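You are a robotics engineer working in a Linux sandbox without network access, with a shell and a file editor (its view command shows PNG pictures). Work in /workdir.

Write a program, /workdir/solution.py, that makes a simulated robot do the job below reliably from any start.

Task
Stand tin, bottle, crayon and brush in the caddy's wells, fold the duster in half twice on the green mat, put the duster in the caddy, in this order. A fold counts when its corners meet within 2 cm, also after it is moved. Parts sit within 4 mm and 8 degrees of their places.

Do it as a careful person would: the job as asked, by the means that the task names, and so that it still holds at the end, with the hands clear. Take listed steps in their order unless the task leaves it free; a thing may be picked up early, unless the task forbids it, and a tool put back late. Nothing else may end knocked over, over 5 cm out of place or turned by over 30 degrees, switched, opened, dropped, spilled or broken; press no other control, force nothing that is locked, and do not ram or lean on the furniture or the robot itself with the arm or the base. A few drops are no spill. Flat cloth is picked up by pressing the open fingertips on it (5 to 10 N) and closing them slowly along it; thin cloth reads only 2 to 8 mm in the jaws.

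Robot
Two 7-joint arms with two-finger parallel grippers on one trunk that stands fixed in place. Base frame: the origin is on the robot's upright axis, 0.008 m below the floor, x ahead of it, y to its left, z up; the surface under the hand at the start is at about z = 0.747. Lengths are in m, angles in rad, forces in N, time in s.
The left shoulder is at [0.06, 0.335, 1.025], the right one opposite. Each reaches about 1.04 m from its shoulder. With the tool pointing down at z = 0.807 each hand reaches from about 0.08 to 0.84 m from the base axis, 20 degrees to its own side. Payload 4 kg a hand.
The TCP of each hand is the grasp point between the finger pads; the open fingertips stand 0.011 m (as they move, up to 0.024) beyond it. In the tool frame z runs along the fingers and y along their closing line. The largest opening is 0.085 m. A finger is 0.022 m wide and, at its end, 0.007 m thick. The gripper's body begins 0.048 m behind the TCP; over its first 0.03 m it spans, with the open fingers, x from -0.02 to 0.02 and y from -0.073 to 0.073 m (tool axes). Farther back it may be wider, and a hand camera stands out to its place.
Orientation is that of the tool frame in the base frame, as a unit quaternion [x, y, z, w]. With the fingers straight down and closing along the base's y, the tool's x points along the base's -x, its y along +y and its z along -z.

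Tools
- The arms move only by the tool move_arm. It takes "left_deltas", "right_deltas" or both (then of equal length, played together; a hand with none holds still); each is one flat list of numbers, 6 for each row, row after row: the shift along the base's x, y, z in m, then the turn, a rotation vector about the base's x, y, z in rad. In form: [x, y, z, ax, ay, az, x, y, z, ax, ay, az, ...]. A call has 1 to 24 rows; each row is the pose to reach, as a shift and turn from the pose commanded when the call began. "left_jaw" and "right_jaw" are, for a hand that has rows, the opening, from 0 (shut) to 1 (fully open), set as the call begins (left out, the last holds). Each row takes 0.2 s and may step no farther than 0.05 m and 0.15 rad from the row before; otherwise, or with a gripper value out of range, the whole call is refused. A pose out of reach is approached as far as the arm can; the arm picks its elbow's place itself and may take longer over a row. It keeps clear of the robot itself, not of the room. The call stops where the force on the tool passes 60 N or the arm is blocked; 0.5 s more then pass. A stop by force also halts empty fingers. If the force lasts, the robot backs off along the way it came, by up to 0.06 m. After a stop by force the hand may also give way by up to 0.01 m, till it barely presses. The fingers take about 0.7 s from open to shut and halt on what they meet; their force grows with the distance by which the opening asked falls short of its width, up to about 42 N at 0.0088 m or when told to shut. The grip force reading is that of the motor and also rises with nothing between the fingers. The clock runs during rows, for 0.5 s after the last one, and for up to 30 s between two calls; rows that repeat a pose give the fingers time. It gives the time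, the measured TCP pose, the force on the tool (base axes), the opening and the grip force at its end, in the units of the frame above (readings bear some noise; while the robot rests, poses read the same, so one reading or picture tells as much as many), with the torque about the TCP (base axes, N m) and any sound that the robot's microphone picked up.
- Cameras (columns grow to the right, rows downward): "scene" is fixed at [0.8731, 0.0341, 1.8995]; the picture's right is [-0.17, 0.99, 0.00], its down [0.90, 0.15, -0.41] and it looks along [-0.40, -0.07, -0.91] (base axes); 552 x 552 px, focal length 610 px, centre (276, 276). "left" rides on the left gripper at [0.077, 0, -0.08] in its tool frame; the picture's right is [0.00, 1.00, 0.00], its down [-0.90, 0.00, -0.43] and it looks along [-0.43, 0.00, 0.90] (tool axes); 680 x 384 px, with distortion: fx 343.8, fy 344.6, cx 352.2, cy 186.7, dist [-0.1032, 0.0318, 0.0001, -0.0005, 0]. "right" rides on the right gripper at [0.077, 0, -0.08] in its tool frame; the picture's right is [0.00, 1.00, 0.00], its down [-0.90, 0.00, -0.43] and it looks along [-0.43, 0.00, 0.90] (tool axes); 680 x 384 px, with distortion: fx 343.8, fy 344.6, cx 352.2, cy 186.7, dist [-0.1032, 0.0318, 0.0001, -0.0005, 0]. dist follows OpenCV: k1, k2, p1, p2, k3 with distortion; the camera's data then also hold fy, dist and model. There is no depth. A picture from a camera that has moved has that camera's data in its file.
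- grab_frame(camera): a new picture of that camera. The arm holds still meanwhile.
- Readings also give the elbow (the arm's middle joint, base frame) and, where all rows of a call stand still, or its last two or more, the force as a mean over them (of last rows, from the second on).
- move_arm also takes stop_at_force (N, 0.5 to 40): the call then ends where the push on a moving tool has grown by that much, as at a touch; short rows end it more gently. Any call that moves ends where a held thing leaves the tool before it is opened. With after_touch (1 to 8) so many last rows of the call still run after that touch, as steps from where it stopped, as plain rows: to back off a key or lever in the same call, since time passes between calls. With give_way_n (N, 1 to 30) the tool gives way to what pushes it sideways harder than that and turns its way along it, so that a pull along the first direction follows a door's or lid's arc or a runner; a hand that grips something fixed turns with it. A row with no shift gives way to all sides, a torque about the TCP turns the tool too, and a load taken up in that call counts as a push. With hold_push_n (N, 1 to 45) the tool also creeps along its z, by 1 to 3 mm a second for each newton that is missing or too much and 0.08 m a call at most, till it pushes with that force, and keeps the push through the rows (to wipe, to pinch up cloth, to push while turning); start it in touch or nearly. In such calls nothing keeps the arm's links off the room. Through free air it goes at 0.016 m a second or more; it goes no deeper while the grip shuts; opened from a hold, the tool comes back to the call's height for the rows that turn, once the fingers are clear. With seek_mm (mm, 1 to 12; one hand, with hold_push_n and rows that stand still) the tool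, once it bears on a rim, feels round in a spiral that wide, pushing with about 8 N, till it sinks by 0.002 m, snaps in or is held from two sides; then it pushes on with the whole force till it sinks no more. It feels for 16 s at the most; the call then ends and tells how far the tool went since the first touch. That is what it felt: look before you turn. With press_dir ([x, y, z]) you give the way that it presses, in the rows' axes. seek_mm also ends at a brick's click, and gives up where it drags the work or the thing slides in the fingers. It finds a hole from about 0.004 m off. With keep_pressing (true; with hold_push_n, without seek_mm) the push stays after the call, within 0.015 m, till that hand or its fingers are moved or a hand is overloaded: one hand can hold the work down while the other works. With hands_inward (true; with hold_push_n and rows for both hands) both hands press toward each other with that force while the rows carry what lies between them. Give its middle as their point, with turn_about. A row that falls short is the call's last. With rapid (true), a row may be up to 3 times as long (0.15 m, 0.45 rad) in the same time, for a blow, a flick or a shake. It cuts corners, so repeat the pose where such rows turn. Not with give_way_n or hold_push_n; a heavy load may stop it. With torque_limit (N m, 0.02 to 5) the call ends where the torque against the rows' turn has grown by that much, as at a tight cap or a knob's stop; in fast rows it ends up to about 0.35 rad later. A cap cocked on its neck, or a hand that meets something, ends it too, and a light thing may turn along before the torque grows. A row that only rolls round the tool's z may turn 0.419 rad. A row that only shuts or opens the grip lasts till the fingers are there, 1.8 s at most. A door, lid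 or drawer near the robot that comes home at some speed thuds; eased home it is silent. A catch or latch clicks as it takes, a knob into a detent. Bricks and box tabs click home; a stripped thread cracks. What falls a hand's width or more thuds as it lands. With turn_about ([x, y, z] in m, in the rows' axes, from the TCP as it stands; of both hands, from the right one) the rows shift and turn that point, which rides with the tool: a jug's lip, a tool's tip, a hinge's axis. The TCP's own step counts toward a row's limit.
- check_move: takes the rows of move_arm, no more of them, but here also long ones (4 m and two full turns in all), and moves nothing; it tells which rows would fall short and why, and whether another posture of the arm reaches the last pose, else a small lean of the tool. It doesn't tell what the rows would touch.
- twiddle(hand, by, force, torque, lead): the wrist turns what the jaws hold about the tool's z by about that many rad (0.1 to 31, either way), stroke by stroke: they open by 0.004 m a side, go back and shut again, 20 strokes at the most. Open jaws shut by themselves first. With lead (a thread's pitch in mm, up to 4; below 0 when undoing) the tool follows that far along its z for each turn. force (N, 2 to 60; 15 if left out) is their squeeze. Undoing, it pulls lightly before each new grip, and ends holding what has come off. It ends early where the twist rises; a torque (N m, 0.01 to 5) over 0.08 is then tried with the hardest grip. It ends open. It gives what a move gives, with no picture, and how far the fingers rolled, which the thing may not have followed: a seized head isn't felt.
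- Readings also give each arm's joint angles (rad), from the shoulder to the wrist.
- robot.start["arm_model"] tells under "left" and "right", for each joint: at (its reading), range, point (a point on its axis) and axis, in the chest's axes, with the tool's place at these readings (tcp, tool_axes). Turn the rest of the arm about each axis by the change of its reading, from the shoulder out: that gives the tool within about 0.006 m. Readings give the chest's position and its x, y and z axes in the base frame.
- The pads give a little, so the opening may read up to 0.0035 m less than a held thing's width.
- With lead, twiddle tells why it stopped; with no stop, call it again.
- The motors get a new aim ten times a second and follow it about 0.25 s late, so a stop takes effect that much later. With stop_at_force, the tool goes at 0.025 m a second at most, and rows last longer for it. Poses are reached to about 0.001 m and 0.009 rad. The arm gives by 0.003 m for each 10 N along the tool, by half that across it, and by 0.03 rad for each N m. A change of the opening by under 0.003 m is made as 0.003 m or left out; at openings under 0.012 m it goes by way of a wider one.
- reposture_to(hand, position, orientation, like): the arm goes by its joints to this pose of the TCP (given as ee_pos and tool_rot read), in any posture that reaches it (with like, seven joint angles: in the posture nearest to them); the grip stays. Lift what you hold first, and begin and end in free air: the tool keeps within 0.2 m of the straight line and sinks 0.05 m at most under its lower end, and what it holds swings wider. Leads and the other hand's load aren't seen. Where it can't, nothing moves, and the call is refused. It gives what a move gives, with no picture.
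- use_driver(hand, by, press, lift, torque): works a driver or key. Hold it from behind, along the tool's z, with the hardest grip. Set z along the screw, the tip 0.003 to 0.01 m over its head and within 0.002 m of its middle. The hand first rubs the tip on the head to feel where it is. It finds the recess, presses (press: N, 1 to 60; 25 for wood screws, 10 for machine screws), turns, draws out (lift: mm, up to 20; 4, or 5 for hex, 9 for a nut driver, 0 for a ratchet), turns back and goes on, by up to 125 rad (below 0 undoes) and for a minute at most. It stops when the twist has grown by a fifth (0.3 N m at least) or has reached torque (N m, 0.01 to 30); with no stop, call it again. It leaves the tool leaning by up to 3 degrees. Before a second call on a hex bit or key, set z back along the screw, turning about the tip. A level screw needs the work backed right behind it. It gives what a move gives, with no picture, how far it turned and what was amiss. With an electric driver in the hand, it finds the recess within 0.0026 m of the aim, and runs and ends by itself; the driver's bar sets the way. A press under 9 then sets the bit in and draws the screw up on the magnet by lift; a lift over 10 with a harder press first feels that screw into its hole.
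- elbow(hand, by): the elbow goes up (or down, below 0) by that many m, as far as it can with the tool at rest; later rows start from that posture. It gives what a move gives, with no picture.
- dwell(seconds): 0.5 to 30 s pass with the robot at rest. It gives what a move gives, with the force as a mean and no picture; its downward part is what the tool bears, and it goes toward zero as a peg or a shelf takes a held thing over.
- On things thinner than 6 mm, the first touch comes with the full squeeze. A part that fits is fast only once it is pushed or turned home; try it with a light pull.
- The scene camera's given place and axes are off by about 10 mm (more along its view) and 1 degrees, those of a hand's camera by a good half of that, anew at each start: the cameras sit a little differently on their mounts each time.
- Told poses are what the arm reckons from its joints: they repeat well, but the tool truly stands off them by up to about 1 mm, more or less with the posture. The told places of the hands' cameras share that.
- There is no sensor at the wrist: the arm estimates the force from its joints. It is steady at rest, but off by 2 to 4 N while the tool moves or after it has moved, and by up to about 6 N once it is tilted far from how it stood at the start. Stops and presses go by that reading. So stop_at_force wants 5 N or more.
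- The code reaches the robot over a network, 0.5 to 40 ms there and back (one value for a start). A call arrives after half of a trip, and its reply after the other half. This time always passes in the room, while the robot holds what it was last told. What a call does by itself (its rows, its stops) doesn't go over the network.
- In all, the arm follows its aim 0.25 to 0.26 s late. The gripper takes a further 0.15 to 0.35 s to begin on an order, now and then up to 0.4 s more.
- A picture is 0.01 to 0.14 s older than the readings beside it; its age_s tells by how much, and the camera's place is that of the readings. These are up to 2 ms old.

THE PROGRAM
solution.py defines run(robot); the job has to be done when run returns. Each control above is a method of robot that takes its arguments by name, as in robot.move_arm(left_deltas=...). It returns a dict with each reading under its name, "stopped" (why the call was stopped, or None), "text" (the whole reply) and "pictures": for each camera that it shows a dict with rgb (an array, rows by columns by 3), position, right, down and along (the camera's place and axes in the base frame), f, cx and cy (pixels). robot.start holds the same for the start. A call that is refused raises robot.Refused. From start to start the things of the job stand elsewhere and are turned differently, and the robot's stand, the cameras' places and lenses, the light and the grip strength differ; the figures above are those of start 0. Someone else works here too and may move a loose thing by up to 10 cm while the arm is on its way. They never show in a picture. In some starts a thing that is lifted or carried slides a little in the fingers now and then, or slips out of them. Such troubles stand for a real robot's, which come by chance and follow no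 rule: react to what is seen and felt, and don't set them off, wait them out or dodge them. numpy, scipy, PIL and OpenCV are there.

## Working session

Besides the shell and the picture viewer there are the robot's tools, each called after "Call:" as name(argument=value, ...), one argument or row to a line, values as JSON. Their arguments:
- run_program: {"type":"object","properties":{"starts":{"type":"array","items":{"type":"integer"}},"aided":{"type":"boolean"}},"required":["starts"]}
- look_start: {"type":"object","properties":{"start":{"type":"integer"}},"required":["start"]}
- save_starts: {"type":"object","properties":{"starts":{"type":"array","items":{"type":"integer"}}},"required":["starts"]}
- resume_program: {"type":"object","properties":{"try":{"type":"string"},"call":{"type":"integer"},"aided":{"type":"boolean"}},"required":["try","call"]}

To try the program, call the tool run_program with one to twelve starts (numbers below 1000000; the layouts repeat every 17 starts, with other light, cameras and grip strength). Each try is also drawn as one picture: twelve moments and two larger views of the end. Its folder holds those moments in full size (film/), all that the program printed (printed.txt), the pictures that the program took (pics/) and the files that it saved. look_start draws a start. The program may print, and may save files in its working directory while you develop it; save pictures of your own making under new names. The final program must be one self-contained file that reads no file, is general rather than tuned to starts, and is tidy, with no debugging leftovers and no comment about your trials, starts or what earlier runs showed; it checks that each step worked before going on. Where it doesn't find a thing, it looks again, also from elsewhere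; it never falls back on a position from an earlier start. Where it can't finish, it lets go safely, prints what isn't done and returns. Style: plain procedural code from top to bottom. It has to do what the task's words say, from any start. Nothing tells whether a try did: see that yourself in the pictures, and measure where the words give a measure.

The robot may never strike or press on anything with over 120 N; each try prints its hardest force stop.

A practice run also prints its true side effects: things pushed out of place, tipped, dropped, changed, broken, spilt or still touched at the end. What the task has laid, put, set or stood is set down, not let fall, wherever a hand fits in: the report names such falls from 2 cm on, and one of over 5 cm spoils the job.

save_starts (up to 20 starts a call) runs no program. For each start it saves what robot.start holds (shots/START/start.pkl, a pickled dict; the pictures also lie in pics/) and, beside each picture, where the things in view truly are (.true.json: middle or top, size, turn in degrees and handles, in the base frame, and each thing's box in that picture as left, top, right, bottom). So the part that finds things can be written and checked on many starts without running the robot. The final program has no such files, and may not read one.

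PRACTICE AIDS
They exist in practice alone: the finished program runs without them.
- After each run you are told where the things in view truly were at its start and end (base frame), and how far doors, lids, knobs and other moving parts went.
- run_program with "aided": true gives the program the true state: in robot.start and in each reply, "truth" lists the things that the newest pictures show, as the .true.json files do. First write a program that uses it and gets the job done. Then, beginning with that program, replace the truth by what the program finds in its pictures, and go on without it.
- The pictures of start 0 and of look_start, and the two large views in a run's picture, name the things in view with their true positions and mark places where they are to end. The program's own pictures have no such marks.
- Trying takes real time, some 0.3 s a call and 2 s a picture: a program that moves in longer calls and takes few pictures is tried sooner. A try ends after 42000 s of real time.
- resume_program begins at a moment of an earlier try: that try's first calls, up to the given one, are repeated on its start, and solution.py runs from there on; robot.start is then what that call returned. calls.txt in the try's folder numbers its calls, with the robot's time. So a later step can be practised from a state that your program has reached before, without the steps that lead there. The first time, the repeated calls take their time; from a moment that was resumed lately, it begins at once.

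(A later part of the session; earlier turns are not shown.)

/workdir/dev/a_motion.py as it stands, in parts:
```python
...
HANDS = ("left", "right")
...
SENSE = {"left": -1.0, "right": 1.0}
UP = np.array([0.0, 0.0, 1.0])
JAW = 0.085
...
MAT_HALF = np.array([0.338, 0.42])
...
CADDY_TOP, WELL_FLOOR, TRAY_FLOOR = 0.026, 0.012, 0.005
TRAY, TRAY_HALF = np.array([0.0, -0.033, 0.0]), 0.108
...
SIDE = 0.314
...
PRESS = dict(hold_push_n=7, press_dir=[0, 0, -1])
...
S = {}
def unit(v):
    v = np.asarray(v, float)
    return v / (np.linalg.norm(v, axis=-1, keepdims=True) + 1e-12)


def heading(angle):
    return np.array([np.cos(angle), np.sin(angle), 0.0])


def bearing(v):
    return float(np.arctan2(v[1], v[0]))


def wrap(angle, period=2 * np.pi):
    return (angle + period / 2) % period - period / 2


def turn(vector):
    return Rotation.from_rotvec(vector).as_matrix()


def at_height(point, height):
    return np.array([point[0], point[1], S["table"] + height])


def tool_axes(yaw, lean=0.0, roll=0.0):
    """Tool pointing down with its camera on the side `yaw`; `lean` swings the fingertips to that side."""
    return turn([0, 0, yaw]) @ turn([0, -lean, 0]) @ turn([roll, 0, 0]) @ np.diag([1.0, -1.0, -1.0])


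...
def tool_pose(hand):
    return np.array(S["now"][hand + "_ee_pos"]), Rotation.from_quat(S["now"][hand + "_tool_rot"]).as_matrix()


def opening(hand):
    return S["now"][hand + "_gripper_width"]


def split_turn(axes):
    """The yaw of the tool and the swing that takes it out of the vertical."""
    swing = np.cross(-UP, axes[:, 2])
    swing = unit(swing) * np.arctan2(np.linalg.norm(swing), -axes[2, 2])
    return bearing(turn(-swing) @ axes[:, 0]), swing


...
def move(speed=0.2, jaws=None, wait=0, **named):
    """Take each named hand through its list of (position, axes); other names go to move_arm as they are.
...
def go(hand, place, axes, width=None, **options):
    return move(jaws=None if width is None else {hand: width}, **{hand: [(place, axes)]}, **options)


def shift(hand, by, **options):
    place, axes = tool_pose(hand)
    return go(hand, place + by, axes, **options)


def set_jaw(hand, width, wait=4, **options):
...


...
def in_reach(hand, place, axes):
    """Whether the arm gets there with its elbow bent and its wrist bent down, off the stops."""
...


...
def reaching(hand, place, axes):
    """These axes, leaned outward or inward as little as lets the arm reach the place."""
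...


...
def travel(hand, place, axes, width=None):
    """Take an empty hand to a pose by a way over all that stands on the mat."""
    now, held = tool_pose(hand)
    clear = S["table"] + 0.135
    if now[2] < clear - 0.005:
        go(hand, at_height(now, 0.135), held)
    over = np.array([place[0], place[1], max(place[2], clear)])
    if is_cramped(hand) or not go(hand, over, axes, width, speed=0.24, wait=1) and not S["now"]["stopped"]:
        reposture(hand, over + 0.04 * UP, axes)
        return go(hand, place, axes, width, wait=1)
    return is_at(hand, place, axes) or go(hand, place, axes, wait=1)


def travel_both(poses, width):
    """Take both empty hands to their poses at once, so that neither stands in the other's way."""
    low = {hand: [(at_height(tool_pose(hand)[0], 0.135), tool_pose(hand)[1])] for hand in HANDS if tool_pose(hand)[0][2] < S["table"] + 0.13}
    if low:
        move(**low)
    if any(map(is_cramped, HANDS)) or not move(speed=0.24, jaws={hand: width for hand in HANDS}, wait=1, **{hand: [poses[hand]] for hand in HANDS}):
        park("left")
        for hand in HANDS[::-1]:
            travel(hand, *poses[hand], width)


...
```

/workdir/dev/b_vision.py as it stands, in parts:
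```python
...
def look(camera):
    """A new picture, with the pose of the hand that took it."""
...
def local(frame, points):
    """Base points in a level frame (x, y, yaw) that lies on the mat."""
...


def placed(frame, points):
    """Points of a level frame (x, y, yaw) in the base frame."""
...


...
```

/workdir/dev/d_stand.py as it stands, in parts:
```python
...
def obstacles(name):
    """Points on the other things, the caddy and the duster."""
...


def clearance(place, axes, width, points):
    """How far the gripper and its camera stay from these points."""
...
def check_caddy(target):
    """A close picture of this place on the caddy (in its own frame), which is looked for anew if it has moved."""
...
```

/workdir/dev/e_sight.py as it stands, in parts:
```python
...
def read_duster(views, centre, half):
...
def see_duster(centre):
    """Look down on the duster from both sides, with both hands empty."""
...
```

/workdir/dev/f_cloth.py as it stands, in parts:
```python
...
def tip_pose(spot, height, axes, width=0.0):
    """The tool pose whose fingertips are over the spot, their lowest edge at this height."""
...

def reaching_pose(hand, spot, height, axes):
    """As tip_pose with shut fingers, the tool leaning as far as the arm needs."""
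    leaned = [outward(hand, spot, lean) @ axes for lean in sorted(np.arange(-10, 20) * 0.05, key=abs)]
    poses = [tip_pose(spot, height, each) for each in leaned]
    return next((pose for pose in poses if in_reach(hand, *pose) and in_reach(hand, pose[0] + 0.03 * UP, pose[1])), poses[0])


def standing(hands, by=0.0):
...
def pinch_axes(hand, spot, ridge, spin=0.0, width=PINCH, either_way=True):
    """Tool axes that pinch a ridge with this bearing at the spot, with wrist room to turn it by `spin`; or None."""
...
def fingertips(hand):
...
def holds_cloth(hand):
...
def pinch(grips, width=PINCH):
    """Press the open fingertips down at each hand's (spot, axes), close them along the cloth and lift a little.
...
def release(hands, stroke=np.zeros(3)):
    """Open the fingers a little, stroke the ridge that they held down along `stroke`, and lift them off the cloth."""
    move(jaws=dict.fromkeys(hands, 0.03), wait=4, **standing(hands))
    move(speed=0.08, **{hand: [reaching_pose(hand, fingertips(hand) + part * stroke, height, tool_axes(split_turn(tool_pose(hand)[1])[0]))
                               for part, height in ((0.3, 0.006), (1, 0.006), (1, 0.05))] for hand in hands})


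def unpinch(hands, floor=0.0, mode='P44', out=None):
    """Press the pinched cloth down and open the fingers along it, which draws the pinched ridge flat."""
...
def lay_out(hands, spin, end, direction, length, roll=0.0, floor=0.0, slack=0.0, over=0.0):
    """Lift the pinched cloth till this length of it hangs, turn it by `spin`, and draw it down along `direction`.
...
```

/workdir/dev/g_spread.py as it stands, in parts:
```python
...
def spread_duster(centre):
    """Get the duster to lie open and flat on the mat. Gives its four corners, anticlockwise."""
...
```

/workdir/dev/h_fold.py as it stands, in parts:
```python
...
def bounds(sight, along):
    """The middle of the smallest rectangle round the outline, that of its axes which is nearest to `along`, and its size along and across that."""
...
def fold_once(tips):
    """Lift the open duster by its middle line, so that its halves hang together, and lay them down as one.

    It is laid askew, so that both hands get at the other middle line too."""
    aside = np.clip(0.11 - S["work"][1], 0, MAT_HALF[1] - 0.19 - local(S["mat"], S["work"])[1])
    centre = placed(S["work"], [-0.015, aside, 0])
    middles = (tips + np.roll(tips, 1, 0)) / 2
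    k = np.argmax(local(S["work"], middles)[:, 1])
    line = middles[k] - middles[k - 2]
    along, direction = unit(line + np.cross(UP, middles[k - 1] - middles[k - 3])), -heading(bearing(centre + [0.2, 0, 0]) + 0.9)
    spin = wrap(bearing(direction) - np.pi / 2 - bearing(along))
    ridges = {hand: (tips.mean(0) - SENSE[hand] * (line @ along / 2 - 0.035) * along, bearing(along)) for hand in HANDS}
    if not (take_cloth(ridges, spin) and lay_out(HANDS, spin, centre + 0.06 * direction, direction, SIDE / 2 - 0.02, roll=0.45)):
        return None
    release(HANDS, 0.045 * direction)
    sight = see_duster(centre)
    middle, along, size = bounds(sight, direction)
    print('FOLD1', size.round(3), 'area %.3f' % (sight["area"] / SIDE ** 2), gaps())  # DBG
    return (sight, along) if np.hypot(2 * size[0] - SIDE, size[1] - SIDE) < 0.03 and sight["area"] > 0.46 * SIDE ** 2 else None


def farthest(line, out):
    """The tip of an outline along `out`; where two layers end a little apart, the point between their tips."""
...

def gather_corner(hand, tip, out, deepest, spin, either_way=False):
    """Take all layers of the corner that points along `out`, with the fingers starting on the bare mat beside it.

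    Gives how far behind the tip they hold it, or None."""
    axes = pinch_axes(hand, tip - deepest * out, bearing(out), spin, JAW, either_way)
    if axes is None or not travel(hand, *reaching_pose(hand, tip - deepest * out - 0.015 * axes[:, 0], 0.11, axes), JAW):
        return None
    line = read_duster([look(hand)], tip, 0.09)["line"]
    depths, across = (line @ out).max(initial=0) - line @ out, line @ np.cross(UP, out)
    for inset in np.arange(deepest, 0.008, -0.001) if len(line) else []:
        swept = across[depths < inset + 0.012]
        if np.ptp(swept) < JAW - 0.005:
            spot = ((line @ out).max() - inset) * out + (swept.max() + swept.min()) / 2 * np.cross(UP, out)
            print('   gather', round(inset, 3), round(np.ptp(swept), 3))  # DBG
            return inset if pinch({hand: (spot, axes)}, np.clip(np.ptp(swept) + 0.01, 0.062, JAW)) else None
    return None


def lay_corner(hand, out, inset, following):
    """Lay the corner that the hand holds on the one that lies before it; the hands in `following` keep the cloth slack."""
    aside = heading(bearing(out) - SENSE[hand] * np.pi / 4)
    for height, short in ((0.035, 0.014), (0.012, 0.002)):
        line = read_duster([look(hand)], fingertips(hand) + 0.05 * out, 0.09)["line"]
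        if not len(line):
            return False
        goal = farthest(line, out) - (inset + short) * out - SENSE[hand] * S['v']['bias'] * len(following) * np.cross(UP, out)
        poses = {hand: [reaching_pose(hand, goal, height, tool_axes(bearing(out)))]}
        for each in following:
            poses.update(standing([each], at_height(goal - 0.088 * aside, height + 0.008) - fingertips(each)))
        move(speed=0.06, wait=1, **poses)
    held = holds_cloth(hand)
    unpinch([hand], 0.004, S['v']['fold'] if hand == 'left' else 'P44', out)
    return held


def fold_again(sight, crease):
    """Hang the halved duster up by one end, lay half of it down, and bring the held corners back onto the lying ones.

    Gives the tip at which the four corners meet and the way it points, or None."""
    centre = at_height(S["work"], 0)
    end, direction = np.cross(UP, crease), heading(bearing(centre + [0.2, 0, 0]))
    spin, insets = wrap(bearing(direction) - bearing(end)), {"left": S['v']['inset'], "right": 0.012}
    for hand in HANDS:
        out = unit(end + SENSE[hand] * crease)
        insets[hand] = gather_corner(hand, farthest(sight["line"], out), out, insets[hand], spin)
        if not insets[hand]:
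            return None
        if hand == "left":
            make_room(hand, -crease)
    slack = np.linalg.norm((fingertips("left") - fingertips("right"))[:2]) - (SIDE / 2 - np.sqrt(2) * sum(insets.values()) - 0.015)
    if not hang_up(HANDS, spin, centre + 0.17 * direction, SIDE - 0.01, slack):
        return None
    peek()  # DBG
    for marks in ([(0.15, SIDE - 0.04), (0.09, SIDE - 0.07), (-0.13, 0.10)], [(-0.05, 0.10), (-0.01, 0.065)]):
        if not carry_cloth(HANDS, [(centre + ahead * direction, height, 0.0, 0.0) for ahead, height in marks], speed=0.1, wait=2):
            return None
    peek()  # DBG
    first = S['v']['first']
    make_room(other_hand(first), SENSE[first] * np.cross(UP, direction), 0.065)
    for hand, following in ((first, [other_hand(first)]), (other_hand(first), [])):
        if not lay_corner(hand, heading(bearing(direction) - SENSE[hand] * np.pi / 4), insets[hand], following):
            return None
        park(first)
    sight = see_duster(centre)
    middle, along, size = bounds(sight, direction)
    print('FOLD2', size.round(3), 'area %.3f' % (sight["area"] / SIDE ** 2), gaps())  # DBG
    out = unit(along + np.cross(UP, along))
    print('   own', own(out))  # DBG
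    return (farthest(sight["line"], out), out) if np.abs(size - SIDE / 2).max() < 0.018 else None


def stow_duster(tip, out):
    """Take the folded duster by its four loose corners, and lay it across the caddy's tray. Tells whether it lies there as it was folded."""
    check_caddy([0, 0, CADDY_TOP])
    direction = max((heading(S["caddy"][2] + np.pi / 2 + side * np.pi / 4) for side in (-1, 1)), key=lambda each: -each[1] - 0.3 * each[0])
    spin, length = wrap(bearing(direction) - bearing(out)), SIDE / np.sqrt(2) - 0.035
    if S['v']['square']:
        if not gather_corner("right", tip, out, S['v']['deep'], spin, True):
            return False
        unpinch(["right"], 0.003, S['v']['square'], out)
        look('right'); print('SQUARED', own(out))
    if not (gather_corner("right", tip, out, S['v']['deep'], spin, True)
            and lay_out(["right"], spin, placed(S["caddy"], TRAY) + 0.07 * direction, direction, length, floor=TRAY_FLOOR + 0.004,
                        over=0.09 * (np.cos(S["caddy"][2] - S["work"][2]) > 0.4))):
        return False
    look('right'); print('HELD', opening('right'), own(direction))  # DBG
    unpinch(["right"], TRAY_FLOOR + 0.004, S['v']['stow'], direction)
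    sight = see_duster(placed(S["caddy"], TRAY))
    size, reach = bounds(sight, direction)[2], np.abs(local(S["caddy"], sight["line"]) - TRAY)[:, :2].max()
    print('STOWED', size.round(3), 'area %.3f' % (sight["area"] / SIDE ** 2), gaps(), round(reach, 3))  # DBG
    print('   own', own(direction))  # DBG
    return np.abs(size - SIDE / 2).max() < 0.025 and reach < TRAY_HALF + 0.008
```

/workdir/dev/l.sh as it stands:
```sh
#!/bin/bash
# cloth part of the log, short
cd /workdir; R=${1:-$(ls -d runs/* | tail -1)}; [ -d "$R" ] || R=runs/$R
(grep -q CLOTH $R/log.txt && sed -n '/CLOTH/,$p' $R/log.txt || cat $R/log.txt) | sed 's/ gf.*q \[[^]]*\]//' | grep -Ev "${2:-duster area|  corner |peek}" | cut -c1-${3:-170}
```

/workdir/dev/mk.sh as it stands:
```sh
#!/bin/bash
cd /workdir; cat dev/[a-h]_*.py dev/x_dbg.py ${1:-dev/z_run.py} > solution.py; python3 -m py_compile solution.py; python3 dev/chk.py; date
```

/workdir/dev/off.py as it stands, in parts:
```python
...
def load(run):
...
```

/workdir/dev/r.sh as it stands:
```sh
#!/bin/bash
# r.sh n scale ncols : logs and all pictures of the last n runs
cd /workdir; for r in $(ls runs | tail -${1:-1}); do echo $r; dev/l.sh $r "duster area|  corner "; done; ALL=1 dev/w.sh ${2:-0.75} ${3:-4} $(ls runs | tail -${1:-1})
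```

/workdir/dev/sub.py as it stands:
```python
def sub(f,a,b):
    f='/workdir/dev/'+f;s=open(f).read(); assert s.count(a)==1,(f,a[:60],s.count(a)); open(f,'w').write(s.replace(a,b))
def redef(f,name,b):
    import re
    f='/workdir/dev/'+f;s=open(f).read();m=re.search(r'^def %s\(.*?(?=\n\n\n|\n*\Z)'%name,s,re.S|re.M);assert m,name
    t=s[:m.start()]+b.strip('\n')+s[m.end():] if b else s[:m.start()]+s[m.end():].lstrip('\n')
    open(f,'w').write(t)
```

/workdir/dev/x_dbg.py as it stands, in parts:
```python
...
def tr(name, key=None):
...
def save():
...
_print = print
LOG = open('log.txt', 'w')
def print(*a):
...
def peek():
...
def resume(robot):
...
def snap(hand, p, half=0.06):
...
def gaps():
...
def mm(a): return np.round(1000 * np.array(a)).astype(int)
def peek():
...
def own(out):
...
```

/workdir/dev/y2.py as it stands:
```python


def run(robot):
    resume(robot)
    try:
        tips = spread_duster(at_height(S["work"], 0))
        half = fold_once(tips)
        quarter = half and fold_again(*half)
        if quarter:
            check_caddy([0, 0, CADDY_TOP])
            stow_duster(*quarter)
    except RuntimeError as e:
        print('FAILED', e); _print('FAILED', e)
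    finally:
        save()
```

```bash
cd /workdir && cp dev/h_fold.py dev/old_h_fold.txt && cp dev/g_spread.py dev/old_g_spread.txt && python3 - <<'P'
import sys; sys.path.insert(0,'dev')
from sub import *
sub('h_fold.py','aside = np.clip(0.11 - S["work"][1], 0, MAT_HALF[1] - 0.19 - local(S["mat"], S["work"])[1])','aside = min(0.09, MAT_HALF[1] - 0.19 - local(S["mat"], S["work"])[1])')
sub('h_fold.py','[-0.015, aside, 0]','[0.0, aside, 0]')
sub('h_fold.py','-heading(bearing(centre + [0.2, 0, 0]) + 0.9)','heading(bearing(centre + [0.2, 0, 0]) + 0.8)')
redef('h_fold.py','lay_corner','')
redef('h_fold.py','gather_corner','''
def corner_axes(hand, tip, out, camera_out, most):
    """Tool axes along a corner's diagonal, the fingertips pointing inward by `most` or as far as the arm and the room allow; or None."""
    points = obstacles(None)
    for lean in np.arange(most, -0.55, -0.05):
        axes = tool_axes(bearing(out), -lean) if camera_out else tool_axes(bearing(-out), lean)
        place = tip_pose(tip - 0.025 * out, 0.0, axes)[0]
        if all(in_reach(hand, place + rise * UP, axes) for rise in (0.0, 0.05)) and clearance(place, axes, 0.07, points) > 0.01:
            return axes
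    return None


def gather_corner(hand, tip, out, deepest, axes):
    """Take all layers of the corner that points along `out`, with the fingers starting on the bare mat beside it.

    Gives how far behind the tip they hold it, or None."""
    yaw = split_turn(axes)[0]
    if not travel(hand, *reaching_pose(hand, tip - deepest * out - 0.015 * heading(yaw), 0.11, tool_axes(yaw)), JAW):
        return None
    line = read_duster([look(hand)], tip, 0.09)["line"]
    depths, across = (line @ out).max(initial=0) - line @ out, line @ np.cross(UP, out)
    for inset in np.arange(deepest, 0.008, -0.001) if len(line) else []:
        swept = across[depths < inset + 0.012]
        if np.ptp(swept) < JAW - 0.005:
            spot = ((line @ out).max() - inset) * out + (swept.max() + swept.min()) / 2 * np.cross(UP, out)
            print('   gather', round(inset, 3), round(np.ptp(swept), 3))  # DBG
            return inset if pinch({hand: (spot, axes)}, np.clip(np.ptp(swept) + 0.01, 0.062, JAW)) else None
    return None
''')
redef('h_fold.py','fold_again','''
def fold_again(sight, crease):
    """Gather both corners of one end of the halved duster, and turn that half over onto the other.

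    Gives the tip at which the four corners meet and the way it points, or None."""
    way, legs = np.cross(crease, UP), {}
    for hand in HANDS:
        outs = [unit(end * way - SENSE[hand] * crease) for end in (-1, 1)]
        tips = [farthest(sight["line"], out) for out in outs]
        first, last = corner_axes(hand, tips[0], outs[0], True, S['v']['l1']), corner_axes(hand, tips[1], outs[1], False, S['v']['l2'])
        print('   leans', hand, [a is not None and round(float(np.arcsin(-a[:, 2] @ o)), 2) for a, o in zip((first, last), outs)])  # DBG
        inset = first is not None and last is not None and gather_corner(hand, tips[0], outs[0], S['v'][hand], first)
        if not inset:
            return None
        legs[hand] = (fingertips(hand), tips[1] - (inset + S['v']['short']) * outs[1], split_turn(first), split_turn(last), outs[1])
    target = [*tips[1][:2], bearing(way)]  # DBG
    def oc(tag, hand='scene'):  # DBG
        peek() if hand == 'scene' else snap(hand, at_height(target, 0.01) - 0.025 * outs[1], 0.07)  # DBG
        print('  ', tag, mm(local(target, tr('duster', 'own_corners'))).tolist(), [opening(h) for h in HANDS])  # DBG
    oc('taken')  # DBG
    for marks in (((0.15, 0.05), (0.35, 0.085), (0.55, 0.095)), ((0.75, 0.075), (0.92, 0.035), (1.0, 0.008))):
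        if not move(speed=0.08, wait=1, **{hand: [
                reaching_pose(hand, start + part * (end - start), height,
                              turn(first[1] + part * (last[1] - first[1])) @ tool_axes(first[0] + part * wrap(last[0] - first[0])))
                for part, height in marks] for hand, (start, end, first, last, _) in legs.items()}):
            return None
        oc('carried')  # DBG
    oc('down', 'right')  # DBG
    for hand in HANDS:
        set_jaw(hand, 0.03)
        if hand == 'right': oc('open', 'right')  # DBG
        shift(hand, 0.06 * legs[hand][-1] + 0.01 * UP, speed=0.05)
    oc('away', 'right')  # DBG
    sight = see_duster(sight["line"].mean(0) + SIDE / 4 * way)
    middle, along, size = bounds(sight, way)
    print('FOLD2', size.round(3), 'area %.3f' % (sight["area"] / SIDE ** 2), gaps())  # DBG
    out = unit(along + np.cross(along, UP))
    print('   own', own(out))  # DBG
    return (farthest(sight["line"], out), out) if np.abs(size - SIDE / 2).max() < 0.018 else None
''')
redef('h_fold.py','stow_duster','''
def stow_duster(tip, out):
    """Take the folded duster by its four loose corners, and lay it across the caddy's tray. Tells whether it lies there as it was folded."""
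    check_caddy([0, 0, CADDY_TOP])
    direction = max((heading(S["caddy"][2] + np.pi / 2 + side * np.pi / 4) for side in (-1, 1)), key=lambda each: -each[1] - 0.3 * each[0])
    spin, length = wrap(bearing(direction) - bearing(out)), SIDE / np.sqrt(2) - 0.035
    axes = pinch_axes("right", tip - 0.028 * out, bearing(out), spin, JAW)
    if not (axes is not None and gather_corner("right", tip, out, 0.03, axes)
            and lay_out(["right"], spin, placed(S["caddy"], TRAY) + 0.07 * direction, direction, length, floor=TRAY_FLOOR + 0.004,
                        over=0.09 * (np.cos(S["caddy"][2] - S["work"][2]) > 0.4))):
        return False
    look('right'); print('HELD', opening('right'), own(direction))  # DBG
    unpinch(["right"], TRAY_FLOOR + 0.004, S['v']['stow'], direction)
    sight = see_duster(placed(S["caddy"], TRAY))
    size, reach = bounds(sight, direction)[2], np.abs(local(S["caddy"], sight["line"]) - TRAY)[:, :2].max()
    print('STOWED', size.round(3), 'area %.3f' % (sight["area"] / SIDE ** 2), gaps(), round(reach, 3))  # DBG
    print('   own', own(direction))  # DBG
    return np.abs(size - SIDE / 2).max() < 0.025 and reach < TRAY_HALF + 0.008
''')
open('dev/y2.py','w').write('''

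def run(robot):
    resume(robot)
    try:
        S['v'] = dict(l1=0.45, l2=1.0, left=0.014, right=0.022, short=0.016, stow='N')
        tips = spread_duster(at_height(S["work"], 0))
        half = fold_once(tips)
        quarter = half and fold_again(*half)
        if quarter:
            stow_duster(*quarter)
    except Exception as e:
        import traceback; traceback.print_exc(file=LOG)
        print('FAILED', e); _print('FAILED', e)
    finally:
        save()
''')
P
dev/mk.sh dev/y2.py
```

```text
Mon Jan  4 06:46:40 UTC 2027
```

Call:
resume_program(
  try="031_start2",
  call=194,
  aided=true,
)

```text
start 2: the program ran to its end; ended at 446 s after 50 calls; force stops 0; side effects: care cloth is still touched; picture: runs/052_start2/film.png
truly, at the start (base frame, m): caddy middle [0.625, -0.274, 0.75], turned -80.0 degrees; wax tin middle [0.49, -0.112, 0.752], turned 163.0 degrees; oil bottle middle [0.617, -0.022, 0.777], turned 168.0 degrees; filler crayon middle [0.589, -0.128, 0.77], turned 173.0 degrees; buffing brush middle [0.561, 0.058, 0.754], turned 101.0 degrees; duster middle [0.52, 0.252, 0.756], its own corners [[0.632, 0.278, 0.738], [0.528, 0.262, 0.738], [0.391, 0.161, 0.738], [0.537, 0.309, 0.74]], 26% lying open; green mat top [0.706, 0.01, 0.737], turned 99.0 degrees; caddy top [0.592, -0.279, 0.742], turned 100.0 degrees; drawer pull middle [0.526, -0.569, 0.758], turned -81.0 degrees; short divider middle [0.719, -0.509, 0.753], turned -81.0 degrees
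truly, at the end (base frame, m): caddy middle [0.625, -0.274, 0.75], turned -80.0 degrees; wax tin middle [0.725, -0.176, 0.764], turned 146.0 degrees; oil bottle middle [0.735, -0.236, 0.789], turned -166.0 degrees; filler crayon middle [0.744, -0.289, 0.782], turned 51.0 degrees; buffing brush middle [0.753, -0.344, 0.766], turned 10.0 degrees; duster middle [0.554, 0.145, 0.741], its own corners [[0.661, 0.005, 0.739], [0.642, -0.002, 0.738], [0.377, 0.17, 0.739], [0.391, 0.17, 0.741]], 51% lying open; green mat top [0.706, 0.01, 0.737], turned 99.0 degrees; caddy top [0.593, -0.28, 0.742], turned 100.0 degrees; scrap tray middle [0.419, 0.462, 0.748], turned -81.0 degrees
FAILED zero-size array to reduction operation maximum which has no identity
```

```bash
cd /workdir && dev/r.sh 1 0.9 5
```

```text
052_start2
  2 ROUND 0 364.3 area 0.98 1111 h [0 8 3 0] depth [2 4 2 4] [312 316 314 311] [445 441]
  4 ROUND 1 382.8 area 0.99 1111 h [1 7 2 0] depth [2 4 2 4] [314 315 315 315] [446 444]
  4    pinched {'left': ([0.55, 0.153], 0.0021), 'right': ([0.584, -0.089], 0.0021)}
  6 FOLD1 [0.161 0.329] area 0.495 gaps [19, 15, 316, 315, 329, 301] z [1. 1. 3. 1.]
  6    leans left [0.45, 0.1]
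  7    gather 0.014 0.059
  7    pinched {'left': ([0.469, 0.274], 0.0015)}
  7    leans right [0.45, 1.0]
Traceback (most recent call last):
  File "solution.py", line 1860, in run
    quarter = half and fold_again(*half)
                       ~~~~~~~~~~^^^^^^^
  File "solution.py", line 1727, in fold_again
    inset = first is not None and last is not None and gather_corner(hand, tips[0], outs[0], S['v'][hand], first)
                                                       ~~~~~~~~~~~~~^^^^^^^^^^^^^^^^^^^^^^^^^^^^^^^^^^^^^^^^^^^^^
  File "solution.py", line 1710, in gather_corner
    if np.ptp(swept) < JAW - 0.005:
       ~~~~~~^^^^^^^
ValueError: zero-size array to reduction operation maximum which has no identity
  8 FAILED zero-size array to reduction operation maximum which has no identity
```

View /workdir/dev/t.png

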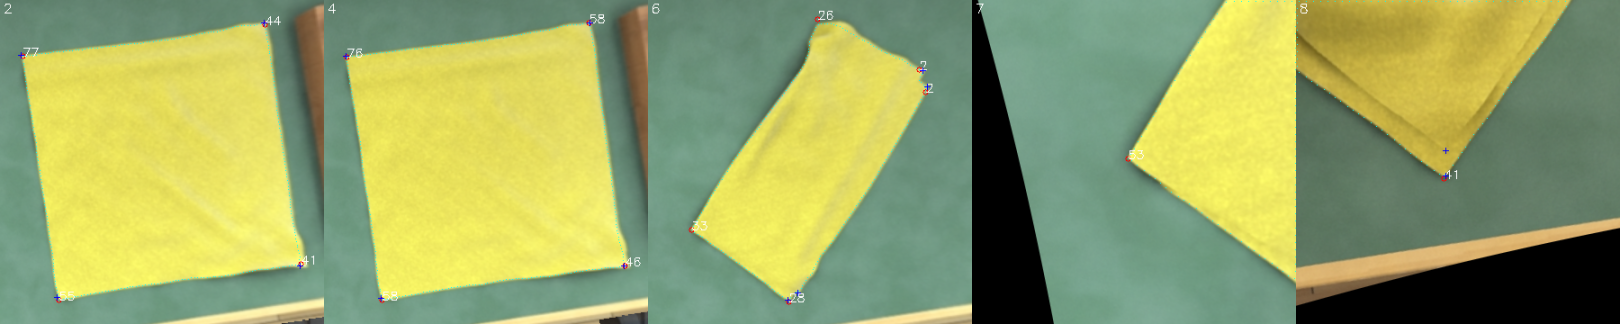

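```bash
cd /workdir && python3 - <<'P'
import sys; sys.path.insert(0,'dev')
from sub import *
sub('h_fold.py','(line @ out).max(initial=0) - line','(line @ out).max(initial=-1) - line')
sub('f_cloth.py','''def reaching_pose(hand, spot, height, axes):
    """As tip_pose with shut fingers, the tool leaning as far as the arm needs."""''','''def reaching_pose(hand, spot, height, axes, width=0.0):
    """As tip_pose, the tool leaning as far as the arm needs."""''')
sub('f_cloth.py','poses = [tip_pose(spot, height, each) for each in leaned]','poses = [tip_pose(spot, height, each, width) for each in leaned]')
sub('f_cloth.py','height, tool_axes(split_turn(tool_pose(hand)[1])[0]))\n                               for part','height, tool_pose(hand)[1], 0.03)\n                               for part')
P
dev/mk.sh dev/y2.py
```

```text
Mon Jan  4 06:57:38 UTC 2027
```

Call:
resume_program(
  try="031_start2",
  call=194,
  aided=true,
)

```text
start 2: the program ran to its end; ended at 478 s after 67 calls; force stops 0; side effects: none; picture: runs/053_start2/film.png
truly, at the start (base frame, m): caddy middle [0.625, -0.274, 0.75], turned -80.0 degrees; wax tin middle [0.49, -0.112, 0.752], turned 163.0 degrees; oil bottle middle [0.617, -0.022, 0.777], turned 168.0 degrees; filler crayon middle [0.589, -0.128, 0.77], turned 173.0 degrees; buffing brush middle [0.561, 0.058, 0.754], turned 101.0 degrees; duster middle [0.52, 0.252, 0.756], its own corners [[0.632, 0.278, 0.738], [0.528, 0.262, 0.738], [0.391, 0.161, 0.738], [0.537, 0.309, 0.74]], 26% lying open; green mat top [0.706, 0.01, 0.737], turned 99.0 degrees; caddy top [0.592, -0.279, 0.742], turned 100.0 degrees; drawer pull middle [0.526, -0.569, 0.758], turned -81.0 degrees; short divider middle [0.719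, -0.509, 0.753], turned -81.0 degrees
truly, at the end (base frame, m): caddy middle [0.625, -0.274, 0.75], turned -80.0 degrees; wax tin middle [0.725, -0.176, 0.764], turned 146.0 degrees; oil bottle middle [0.735, -0.236, 0.789], turned -166.0 degrees; filler crayon middle [0.744, -0.289, 0.782], turned 51.0 degrees; buffing brush middle [0.753, -0.344, 0.766], turned 10.0 degrees; duster middle [0.636, 0.075, 0.748], its own corners [[0.611, -0.005, 0.739], [0.617, 0.003, 0.738], [0.582, 0.07, 0.772], [0.616, 0.014, 0.768]], 18% lying open; green mat top [0.706, 0.01, 0.737], turned 99.0 degrees; caddy top [0.593, -0.28, 0.742], turned 100.0 degrees; scrap tray middle [0.419, 0.462, 0.748], turned -81.0 degrees
```

```bash
cd /workdir && dev/r.sh 1 0.9 5
```

```text
053_start2
  2 ROUND 0 364.3 area 0.99 1111 h [ 1  8  4 -1] depth [2 4 2 5] [313 317 314 312] [446 442]
  2    pinched {'left': ([0.55, 0.153], 0.0021), 'right': ([0.585, -0.088], 0.0021)}
  4 FOLD1 [0.155 0.32 ] area 0.478 gaps [8, 7, 315, 316, 320, 311] z [1. 1. 2. 1.]
  4    leans left [0.45, 0.15]
  5    gather 0.014 0.06
  5    pinched {'left': ([0.467, 0.275], 0.0021)}
  5    leans right [0.45, 1.0]
  6    gather 0.022 0.07
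  6   !stop 433.8 right [0.3886, 0.1837, 0.7602] F [0.4, -2.1, -0.7] w 0.0501 ['stopped in row 2 (right hand): the held thing left the tool; the commanded pose is now the
  6   !stop 438.2 right [0.3902, 0.1841, 0.7623] F [-1.0, -1.2, 0.6] w 0.0324 ['stopped in row 2 (right hand): the held thing left the tool; the commanded pose is now the
  6    pinched {'right': ([0.396, 0.183], 0.0033)}
  7   peek [0.0024, 0.0033] gaps [10, 13, 294, 297, 296, 295] z [ 2.  1. 15.  3.]
  7    taken [[-19, -10, 2], [-20, 0, 1], [-314, 9, 15], [-316, 14, 3]] [0.0024, 0.0033]
  8   peek [0.0024, 0.0024] gaps [9, 10, 187, 187, 188, 185] z [  2.   1. 113. 105.]
  8    carried [[-20, -9, 2], [-20, 0, 1], [-168, 25, 113], [-170, 32, 105]] [0.0024, 0.0024]
  9   peek [0.0021, 0.0021] gaps [9, 11, 48, 53, 53, 47] z [ 2.  1. 38. 29.]
  9    carried [[-22, -9, 2], [-21, 0, 1], [-31, 30, 38], [-36, 35, 29]] [0.0021, 0.0021]
 10    down [[-22, -9, 2], [-21, 0, 1], [-33, 30, 38], [-36, 35, 29]] [0.0021, 0.0021]
 10   !short [0.747 0.129 0.783] 464.1 left [0.721, 0.1253, 0.7742] F [-0.8, -1.5, 1.9] w 0.03 ['left hand out of reach, approached as far as the arm can: row 5 (row 5: j
 11    open [[-23, -10, 2], [-22, 0, 1], [-87, 36, 40], [-33, 25, 38]] [0.03, 0.03]
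 12    away [[-23, -10, 2], [-22, 0, 1], [-89, 35, 35], [-29, 8, 31]] [0.03, 0.03]
 12   !short [0.721 0.125 0.872] 470.1 left [0.7193, 0.1259, 0.8174] F [0.4, -1.5, 0.7] w 0.03 ['left hand out of reach, approached as far as the arm can: row 2 (row 2: j
 12   !short [ 0.642 -0.054  0.872] 470.1 right [0.6412, -0.0544, 0.8401] F [1.7, -0.7, -0.1] w 0.03 ['left hand out of reach, approached as far as the arm can: row 2 (ro
 14 FOLD2 [0.113 0.157] area 0.159 gaps [10, 65, 82, 35, 86, 31] z [ 2.  1. 35. 31.]
 14    own [[25, 5, 2], [17, 11, 1], [-49, -25, 35], [6, 10, 31]]
```

View /workdir/dev/t.png

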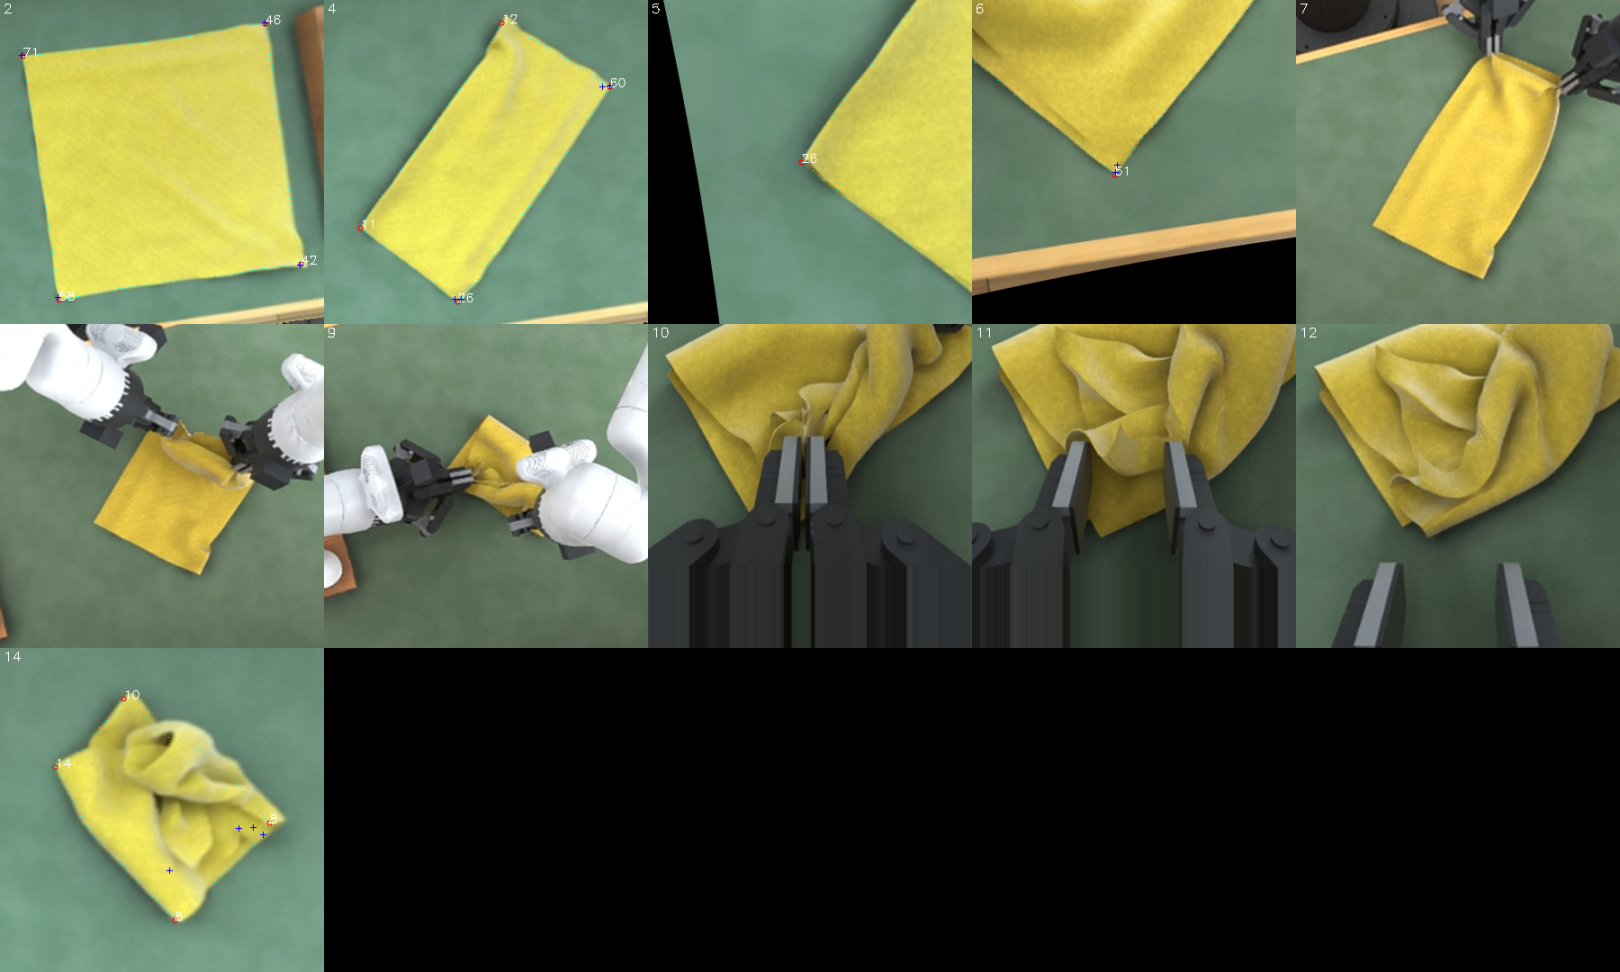

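```bash
cd /tmp && cat > /workdir/dev/fan.py <<'P'
import pickle,numpy as np,sys,os,glob,cv2
os.chdir('/tmp'); sys.path.insert(0,'/workdir')
import solution as s
ims=[]
for R in sorted(glob.glob('/workdir/runs/051*')):
    if 'FOLD2' not in open(R+'/log.txt').read(): continue
    P=pickle.load(open(R+'/pics.pkl','rb')); k=0
    for n,p in enumerate(P):
        if p['tag'].startswith('peek<fold_again'):
            s.S.update(p['S']); oc=np.array([t for t in p['truth'] if t['name']=='duster'][0]['own_corners'])
            l,r=[p['hands'][h][0]+0.024*p['hands'][h][1][:,2] for h in s.HANDS]
            fr=[*l[:2],s.bearing(l-r)-np.pi/2]
            if k%2==0: order=np.argsort(-oc[:,2]); print(R[-3:],n+1,'span',int(1000*np.linalg.norm(l-r)),'h',int(1000*(l[2]-s.S['table'])),order,s.mm(s.local(fr,oc[order])).tolist(),end=' ')
            else: print('laid',s.mm(s.local(fr,oc[order[2:]])).tolist())
            k+=1; ims.append(cv2.imread(R+'/d%03d.png'%(n+1)))
    del P
ims=ims[:16]
cv2.imwrite('/workdir/dev/t.png',cv2.resize(np.vstack([np.hstack(ims[i::2]) for i in (0,1)]),None,fx=.65,fy=.65))
P
python3 /workdir/dev/fan.py
```

```text
100 114 span 106 h 308 [1 2 3 0] [[-1, 4, 318], [9, 6, 307], [-17, 27, 42], [-39, 30, 35]] laid [[68, 24, 10], [66, 26, 1]]
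101 107 span 93 h 307 [1 2 3 0] [[0, 3, 321], [18, 16, 303], [-6, 29, 71], [-44, 20, 48]] laid [[43, 9, 21], [30, 9, 10]]
101 164 span 94 h 307 [0 3 1 2] [[13, 14, 319], [10, 7, 305], [7, 57, 67], [-21, 35, 44]] laid [[56, 53, 9], [81, 23, 5]]
102 74 span 106 h 308 [3 2 1 0] [[1, 2, 312], [4, 3, 308], [-9, 20, 49], [-50, 41, 41]] laid [[54, 23, 19], [60, 43, 1]]
102 146 span 96 h 308 [1 2 3 0] [[8, 8, 312], [9, 8, 309], [-31, 14, 64], [-14, 10, 53]] laid [[20, 15, 14], [57, -3, 18]]
103 64 span 105 h 308 [3 2 1 0] [[3, 5, 313], [6, 8, 312], [-10, 47, 64], [-34, 50, 46]] laid [[57, 15, 10], [53, 43, 2]]
104 95 span 94 h 308 [1 2 3 0] [[3, 2, 307], [9, 10, 307], [-5, 43, 61], [-17, 45, 43]] laid [[37, 64, 11], [69, 54, 8]]
105 117 span 93 h 307 [3 2 1 0] [[6, 11, 319], [13, 12, 304], [-33, 60, 72], [-47, 79, 58]] laid [[47, 24, 13], [50, 58, 2]]
106 54 span 94 h 308 [3 2 0 1] [[6, 7, 310], [8, 7, 310], [3, 55, 48], [0, 40, 46]] laid [[61, 47, 4], [64, 18, 6]]
106 108 span 106 h 307 [2 1 0 3] [[5, 6, 317], [6, 7, 312], [-14, 26, 36], [-16, -8, 30]] laid [[61, 20, 6], [79, -17, 6]]
107 58 span 105 h 307 [1 2 0 3] [[5, 7, 313], [7, 4, 305], [-8, 41, 37], [-19, 23, 36]] laid [[63, 52, 1], [68, 25, 3]]
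107 143 span 109 h 307 [3 0 1 2] [[-2, 6, 318], [5, 8, 314], [-52, 18, 49], [-7, 12, 41]] laid [[28, 6, 1], [63, 2, 1]]
109 73 span 93 h 307 [0 1 3 2] [[6, 19, 331], [5, 12, 321], [-46, 66, 62], [-47, 49, 48]] laid [[36, 58, 3], [55, 38, 15]]
109 148 span 93 h 308 [2 3 1 0] [[6, 6, 311], [6, 5, 309], [-9, 32, 62], [1, 11, 33]] laid [[34, 46, 4], [80, 4, 6]]
```

View /workdir/dev/t.png

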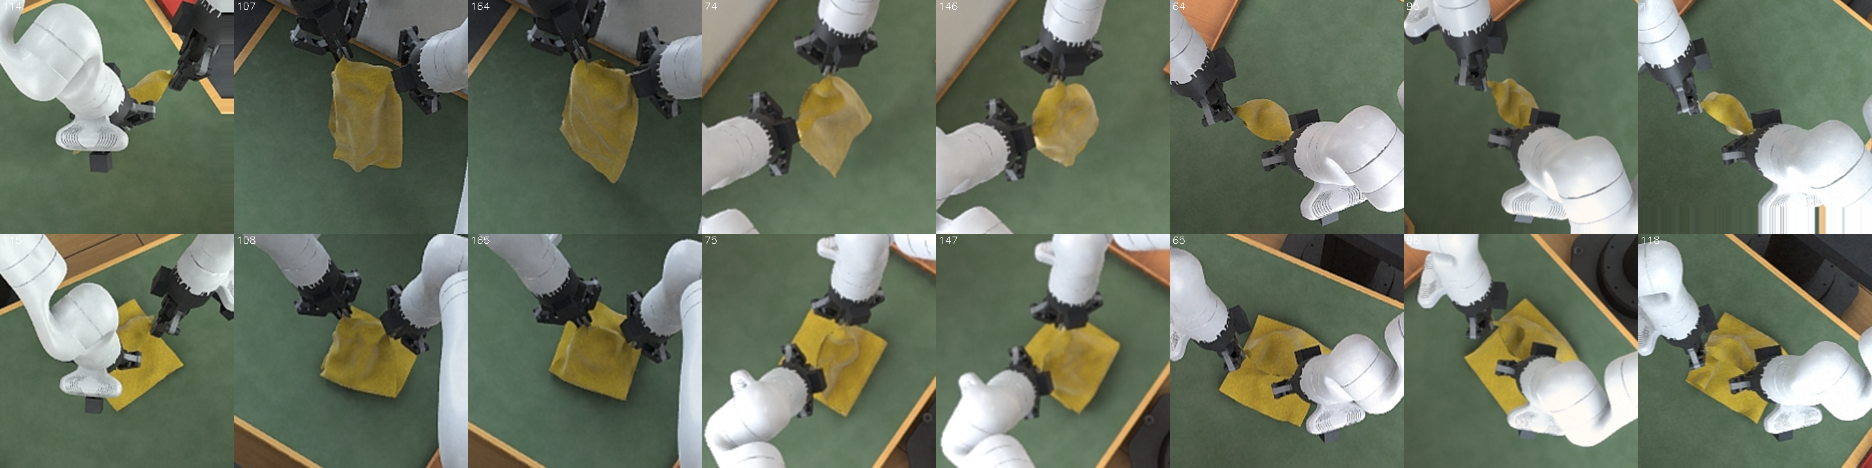

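```bash
cd /workdir && ALL=1 dev/w.sh 1 5 050_start2; grep -n "own_corners" -c runs/050_start2/log.txt; python3 - <<'P'
import pickle,numpy as np
np.set_printoptions(suppress=True,linewidth=200)
P=pickle.load(open('/workdir/runs/050_start2/pics.pkl','rb'))
for n,p in enumerate(P):
    if p['tag'].startswith('snap'):
        t=[t for t in p['truth'] if t['name']=='duster'][0]; h=p['hands']['left']; f=h[0]+.024*h[1][:,2]
        print(n+1,((np.array(t['own_corners'])-f)@h[1]*1000).round().tolist(), round(1000*(t['top_z']-f[2])))
P
```

```text
0Traceback (most recent call last):
  File "<stdin>", line 6, in <module>
TypeError: 'NoneType' object is not iterable
```

View /workdir/dev/t.png

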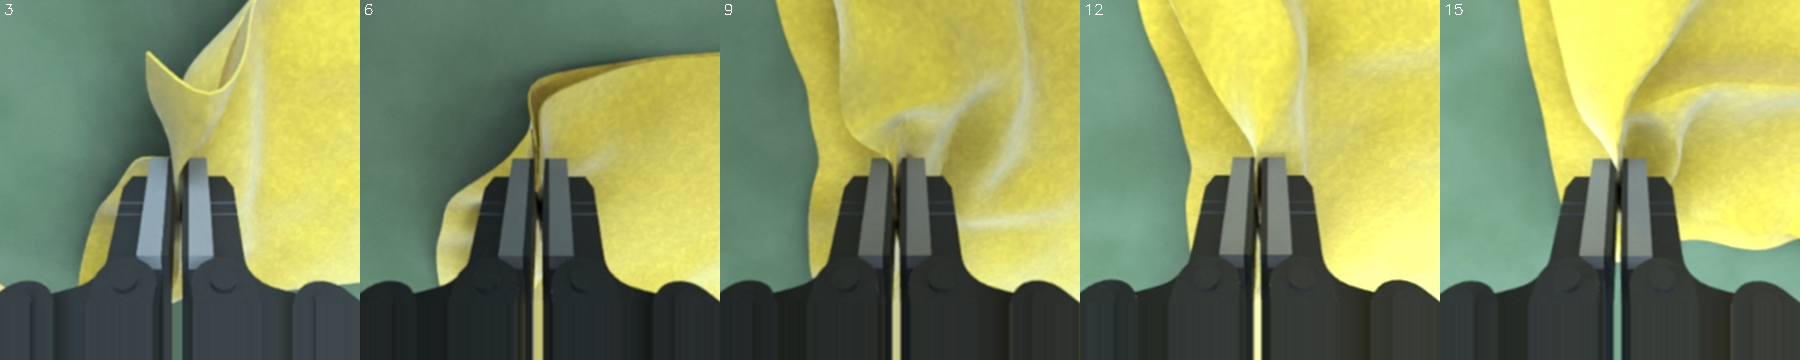

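```bash
cd /workdir && python3 - <<'P'
import sys; sys.path.insert(0,'dev')
from sub import *
redef('h_fold.py','corner_axes','''
def take_hem(hand, edge, out, axes, roll=0.05, width=0.036):
    """Pin all layers with one fingertip, and push their edge up against it with the other, which starts on the bare mat."""
    spot, axes = edge - (width / 2 - 0.004) * out, turn(roll * np.cross(UP, out)) @ axes
    if not all(go(hand, *tip_pose(spot, height, axes, width), width, speed=speed) for height, speed in ((0.03, 0.15), (0.0035, 0.05))):
        return False
    place = tool_pose(hand)[0]
    for step in list(np.arange(width, 0.012, -0.005)) + [0.0]:
        go(hand, np.r_[place[:2], tool_pose(hand)[0][2]] - (width - step) / 2 * out, axes, step,
           wait=5 if step in (width, 0.0) else 1, **dict(PRESS, hold_push_n=12))
    print('   hem', hand, opening(hand))  # DBG
    return go(hand, tool_pose(hand)[0] + 0.008 * UP - 0.004 * out, axes, speed=0.05, wait=1) and holds_cloth(hand)


def corner_of(hand, near, first, second):
    """The outermost corner of the layers near this place along two directions, from the hand's camera; or None."""
    line = read_duster([look(hand)], near, 0.08)["line"]
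    if not len(line):
        return None
    line = line[np.linalg.norm(line - line[np.argmax(line @ (first + second))], axis=1) < 0.035]
    return at_height((line @ first).max() * first + (line @ second).max() * second, 0)
''')
redef('h_fold.py','fold_again','''
def fold_again(sight, crease):
    """Take one end of the halved duster by its edge, and turn that half over onto the other.

    Gives the tip at which the four corners meet and the way it points, or None."""
    way, legs = np.cross(crease, UP), {}
    for hand in HANDS:
        side, inset = -SENSE[hand] * crease, S['v'][hand]
        near, far = [farthest(sight["line"], unit(end * way + side)) for end in (-1, 1)]
        axes = tool_axes(bearing(side), -0.15 if hand == "left" else -0.3)
        travel(hand, *reaching_pose(hand, near - 0.03 * side, 0.11, axes), JAW)
        near = corner_of(hand, near, -way, side)
        if near is None or not take_hem(hand, near - inset * side, -way, axes, S['v']['roll'], S['v']['width']):
            return None
        legs[hand] = (fingertips(hand), far - inset * side - S['v']['short'] * way, axes)
    target = [*far[:2], bearing(way)]  # DBG
    def oc(tag, hand='scene'):  # DBG
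        peek() if hand == 'scene' else snap(hand, fingertips(hand), 0.07)  # DBG
        print('  ', tag, mm(local(target, tr('duster', 'own_corners'))).tolist(), [opening(h) for h in HANDS])  # DBG
    oc('taken', 'right')  # DBG
    for marks in (((0.15, 0.045),), ((0.35, 0.085), (0.55, 0.095)), ((0.75, 0.075), (0.92, 0.035), (1.0, 0.007))):
        if not move(speed=0.08, wait=1, **{hand: [reaching_pose(hand, start + part * (end - start), height, turn(0.6 * part * np.cross(UP, way)) @ axes)
                                                  for part, height in marks] for hand, (start, end, axes) in legs.items()}):
            return None
        oc('carried', 'right' if len(marks) == 1 else 'scene')  # DBG
    oc('down', 'right')  # DBG
    release(HANDS, 0.045 * way)
    oc('away', 'right')  # DBG
    sight = see_duster(sight["line"].mean(0) + SIDE / 4 * way)
    middle, along, size = bounds(sight, way)
    print('FOLD2', size.round(3), 'area %.3f' % (sight["area"] / SIDE ** 2), gaps())  # DBG
    out = unit(along + np.cross(along, UP))
    print('   own', own(out))  # DBG
    return (farthest(sight["line"], out), out) if np.abs(size - SIDE / 2).max() < 0.018 else None
''')
sub('y2.py',"dict(l1=0.45, l2=1.0, left=0.014, right=0.022, short=0.016, stow='N')","dict(left=0.025, right=0.019, short=0.03, roll=0.05, width=0.036, stow='N')")
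sub('f_cloth.py','((0.3, 0.006), (1, 0.006), (1, 0.05))','((0.3, 0.008), (1, 0.008), (1, 0.05))')
sub('f_cloth.py','''    move(jaws=dict.fromkeys(hands, 0.03), wait=4, **standing(hands))''','''    move(jaws=dict.fromkeys(hands, 0.016), wait=4, **standing(hands, 0.003 * UP))''')
sub('f_cloth.py','tool_pose(hand)[1], 0.03)','tool_pose(hand)[1], 0.016)')
sub('a_motion.py','go(hand, at_height(now, 0.135), held)','go(hand, at_height(now, 0.135), reaching(hand, at_height(now, 0.135), held))')
sub('a_motion.py','''    low = {hand: [(at_height(tool_pose(hand)[0], 0.135), tool_pose(hand)[1])] for hand in HANDS if tool_pose(hand)[0][2] < S["table"] + 0.13}
    if low:
        move(**low)''','''    low = {hand: at_height(tool_pose(hand)[0], 0.135) for hand in HANDS if tool_pose(hand)[0][2] < S["table"] + 0.13}
    if low:
        move(**{hand: [(place, reaching(hand, place, tool_pose(hand)[1]))] for hand, place in low.items()})''')
P
dev/mk.sh dev/y2.py
```

```text
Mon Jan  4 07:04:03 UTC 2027
```

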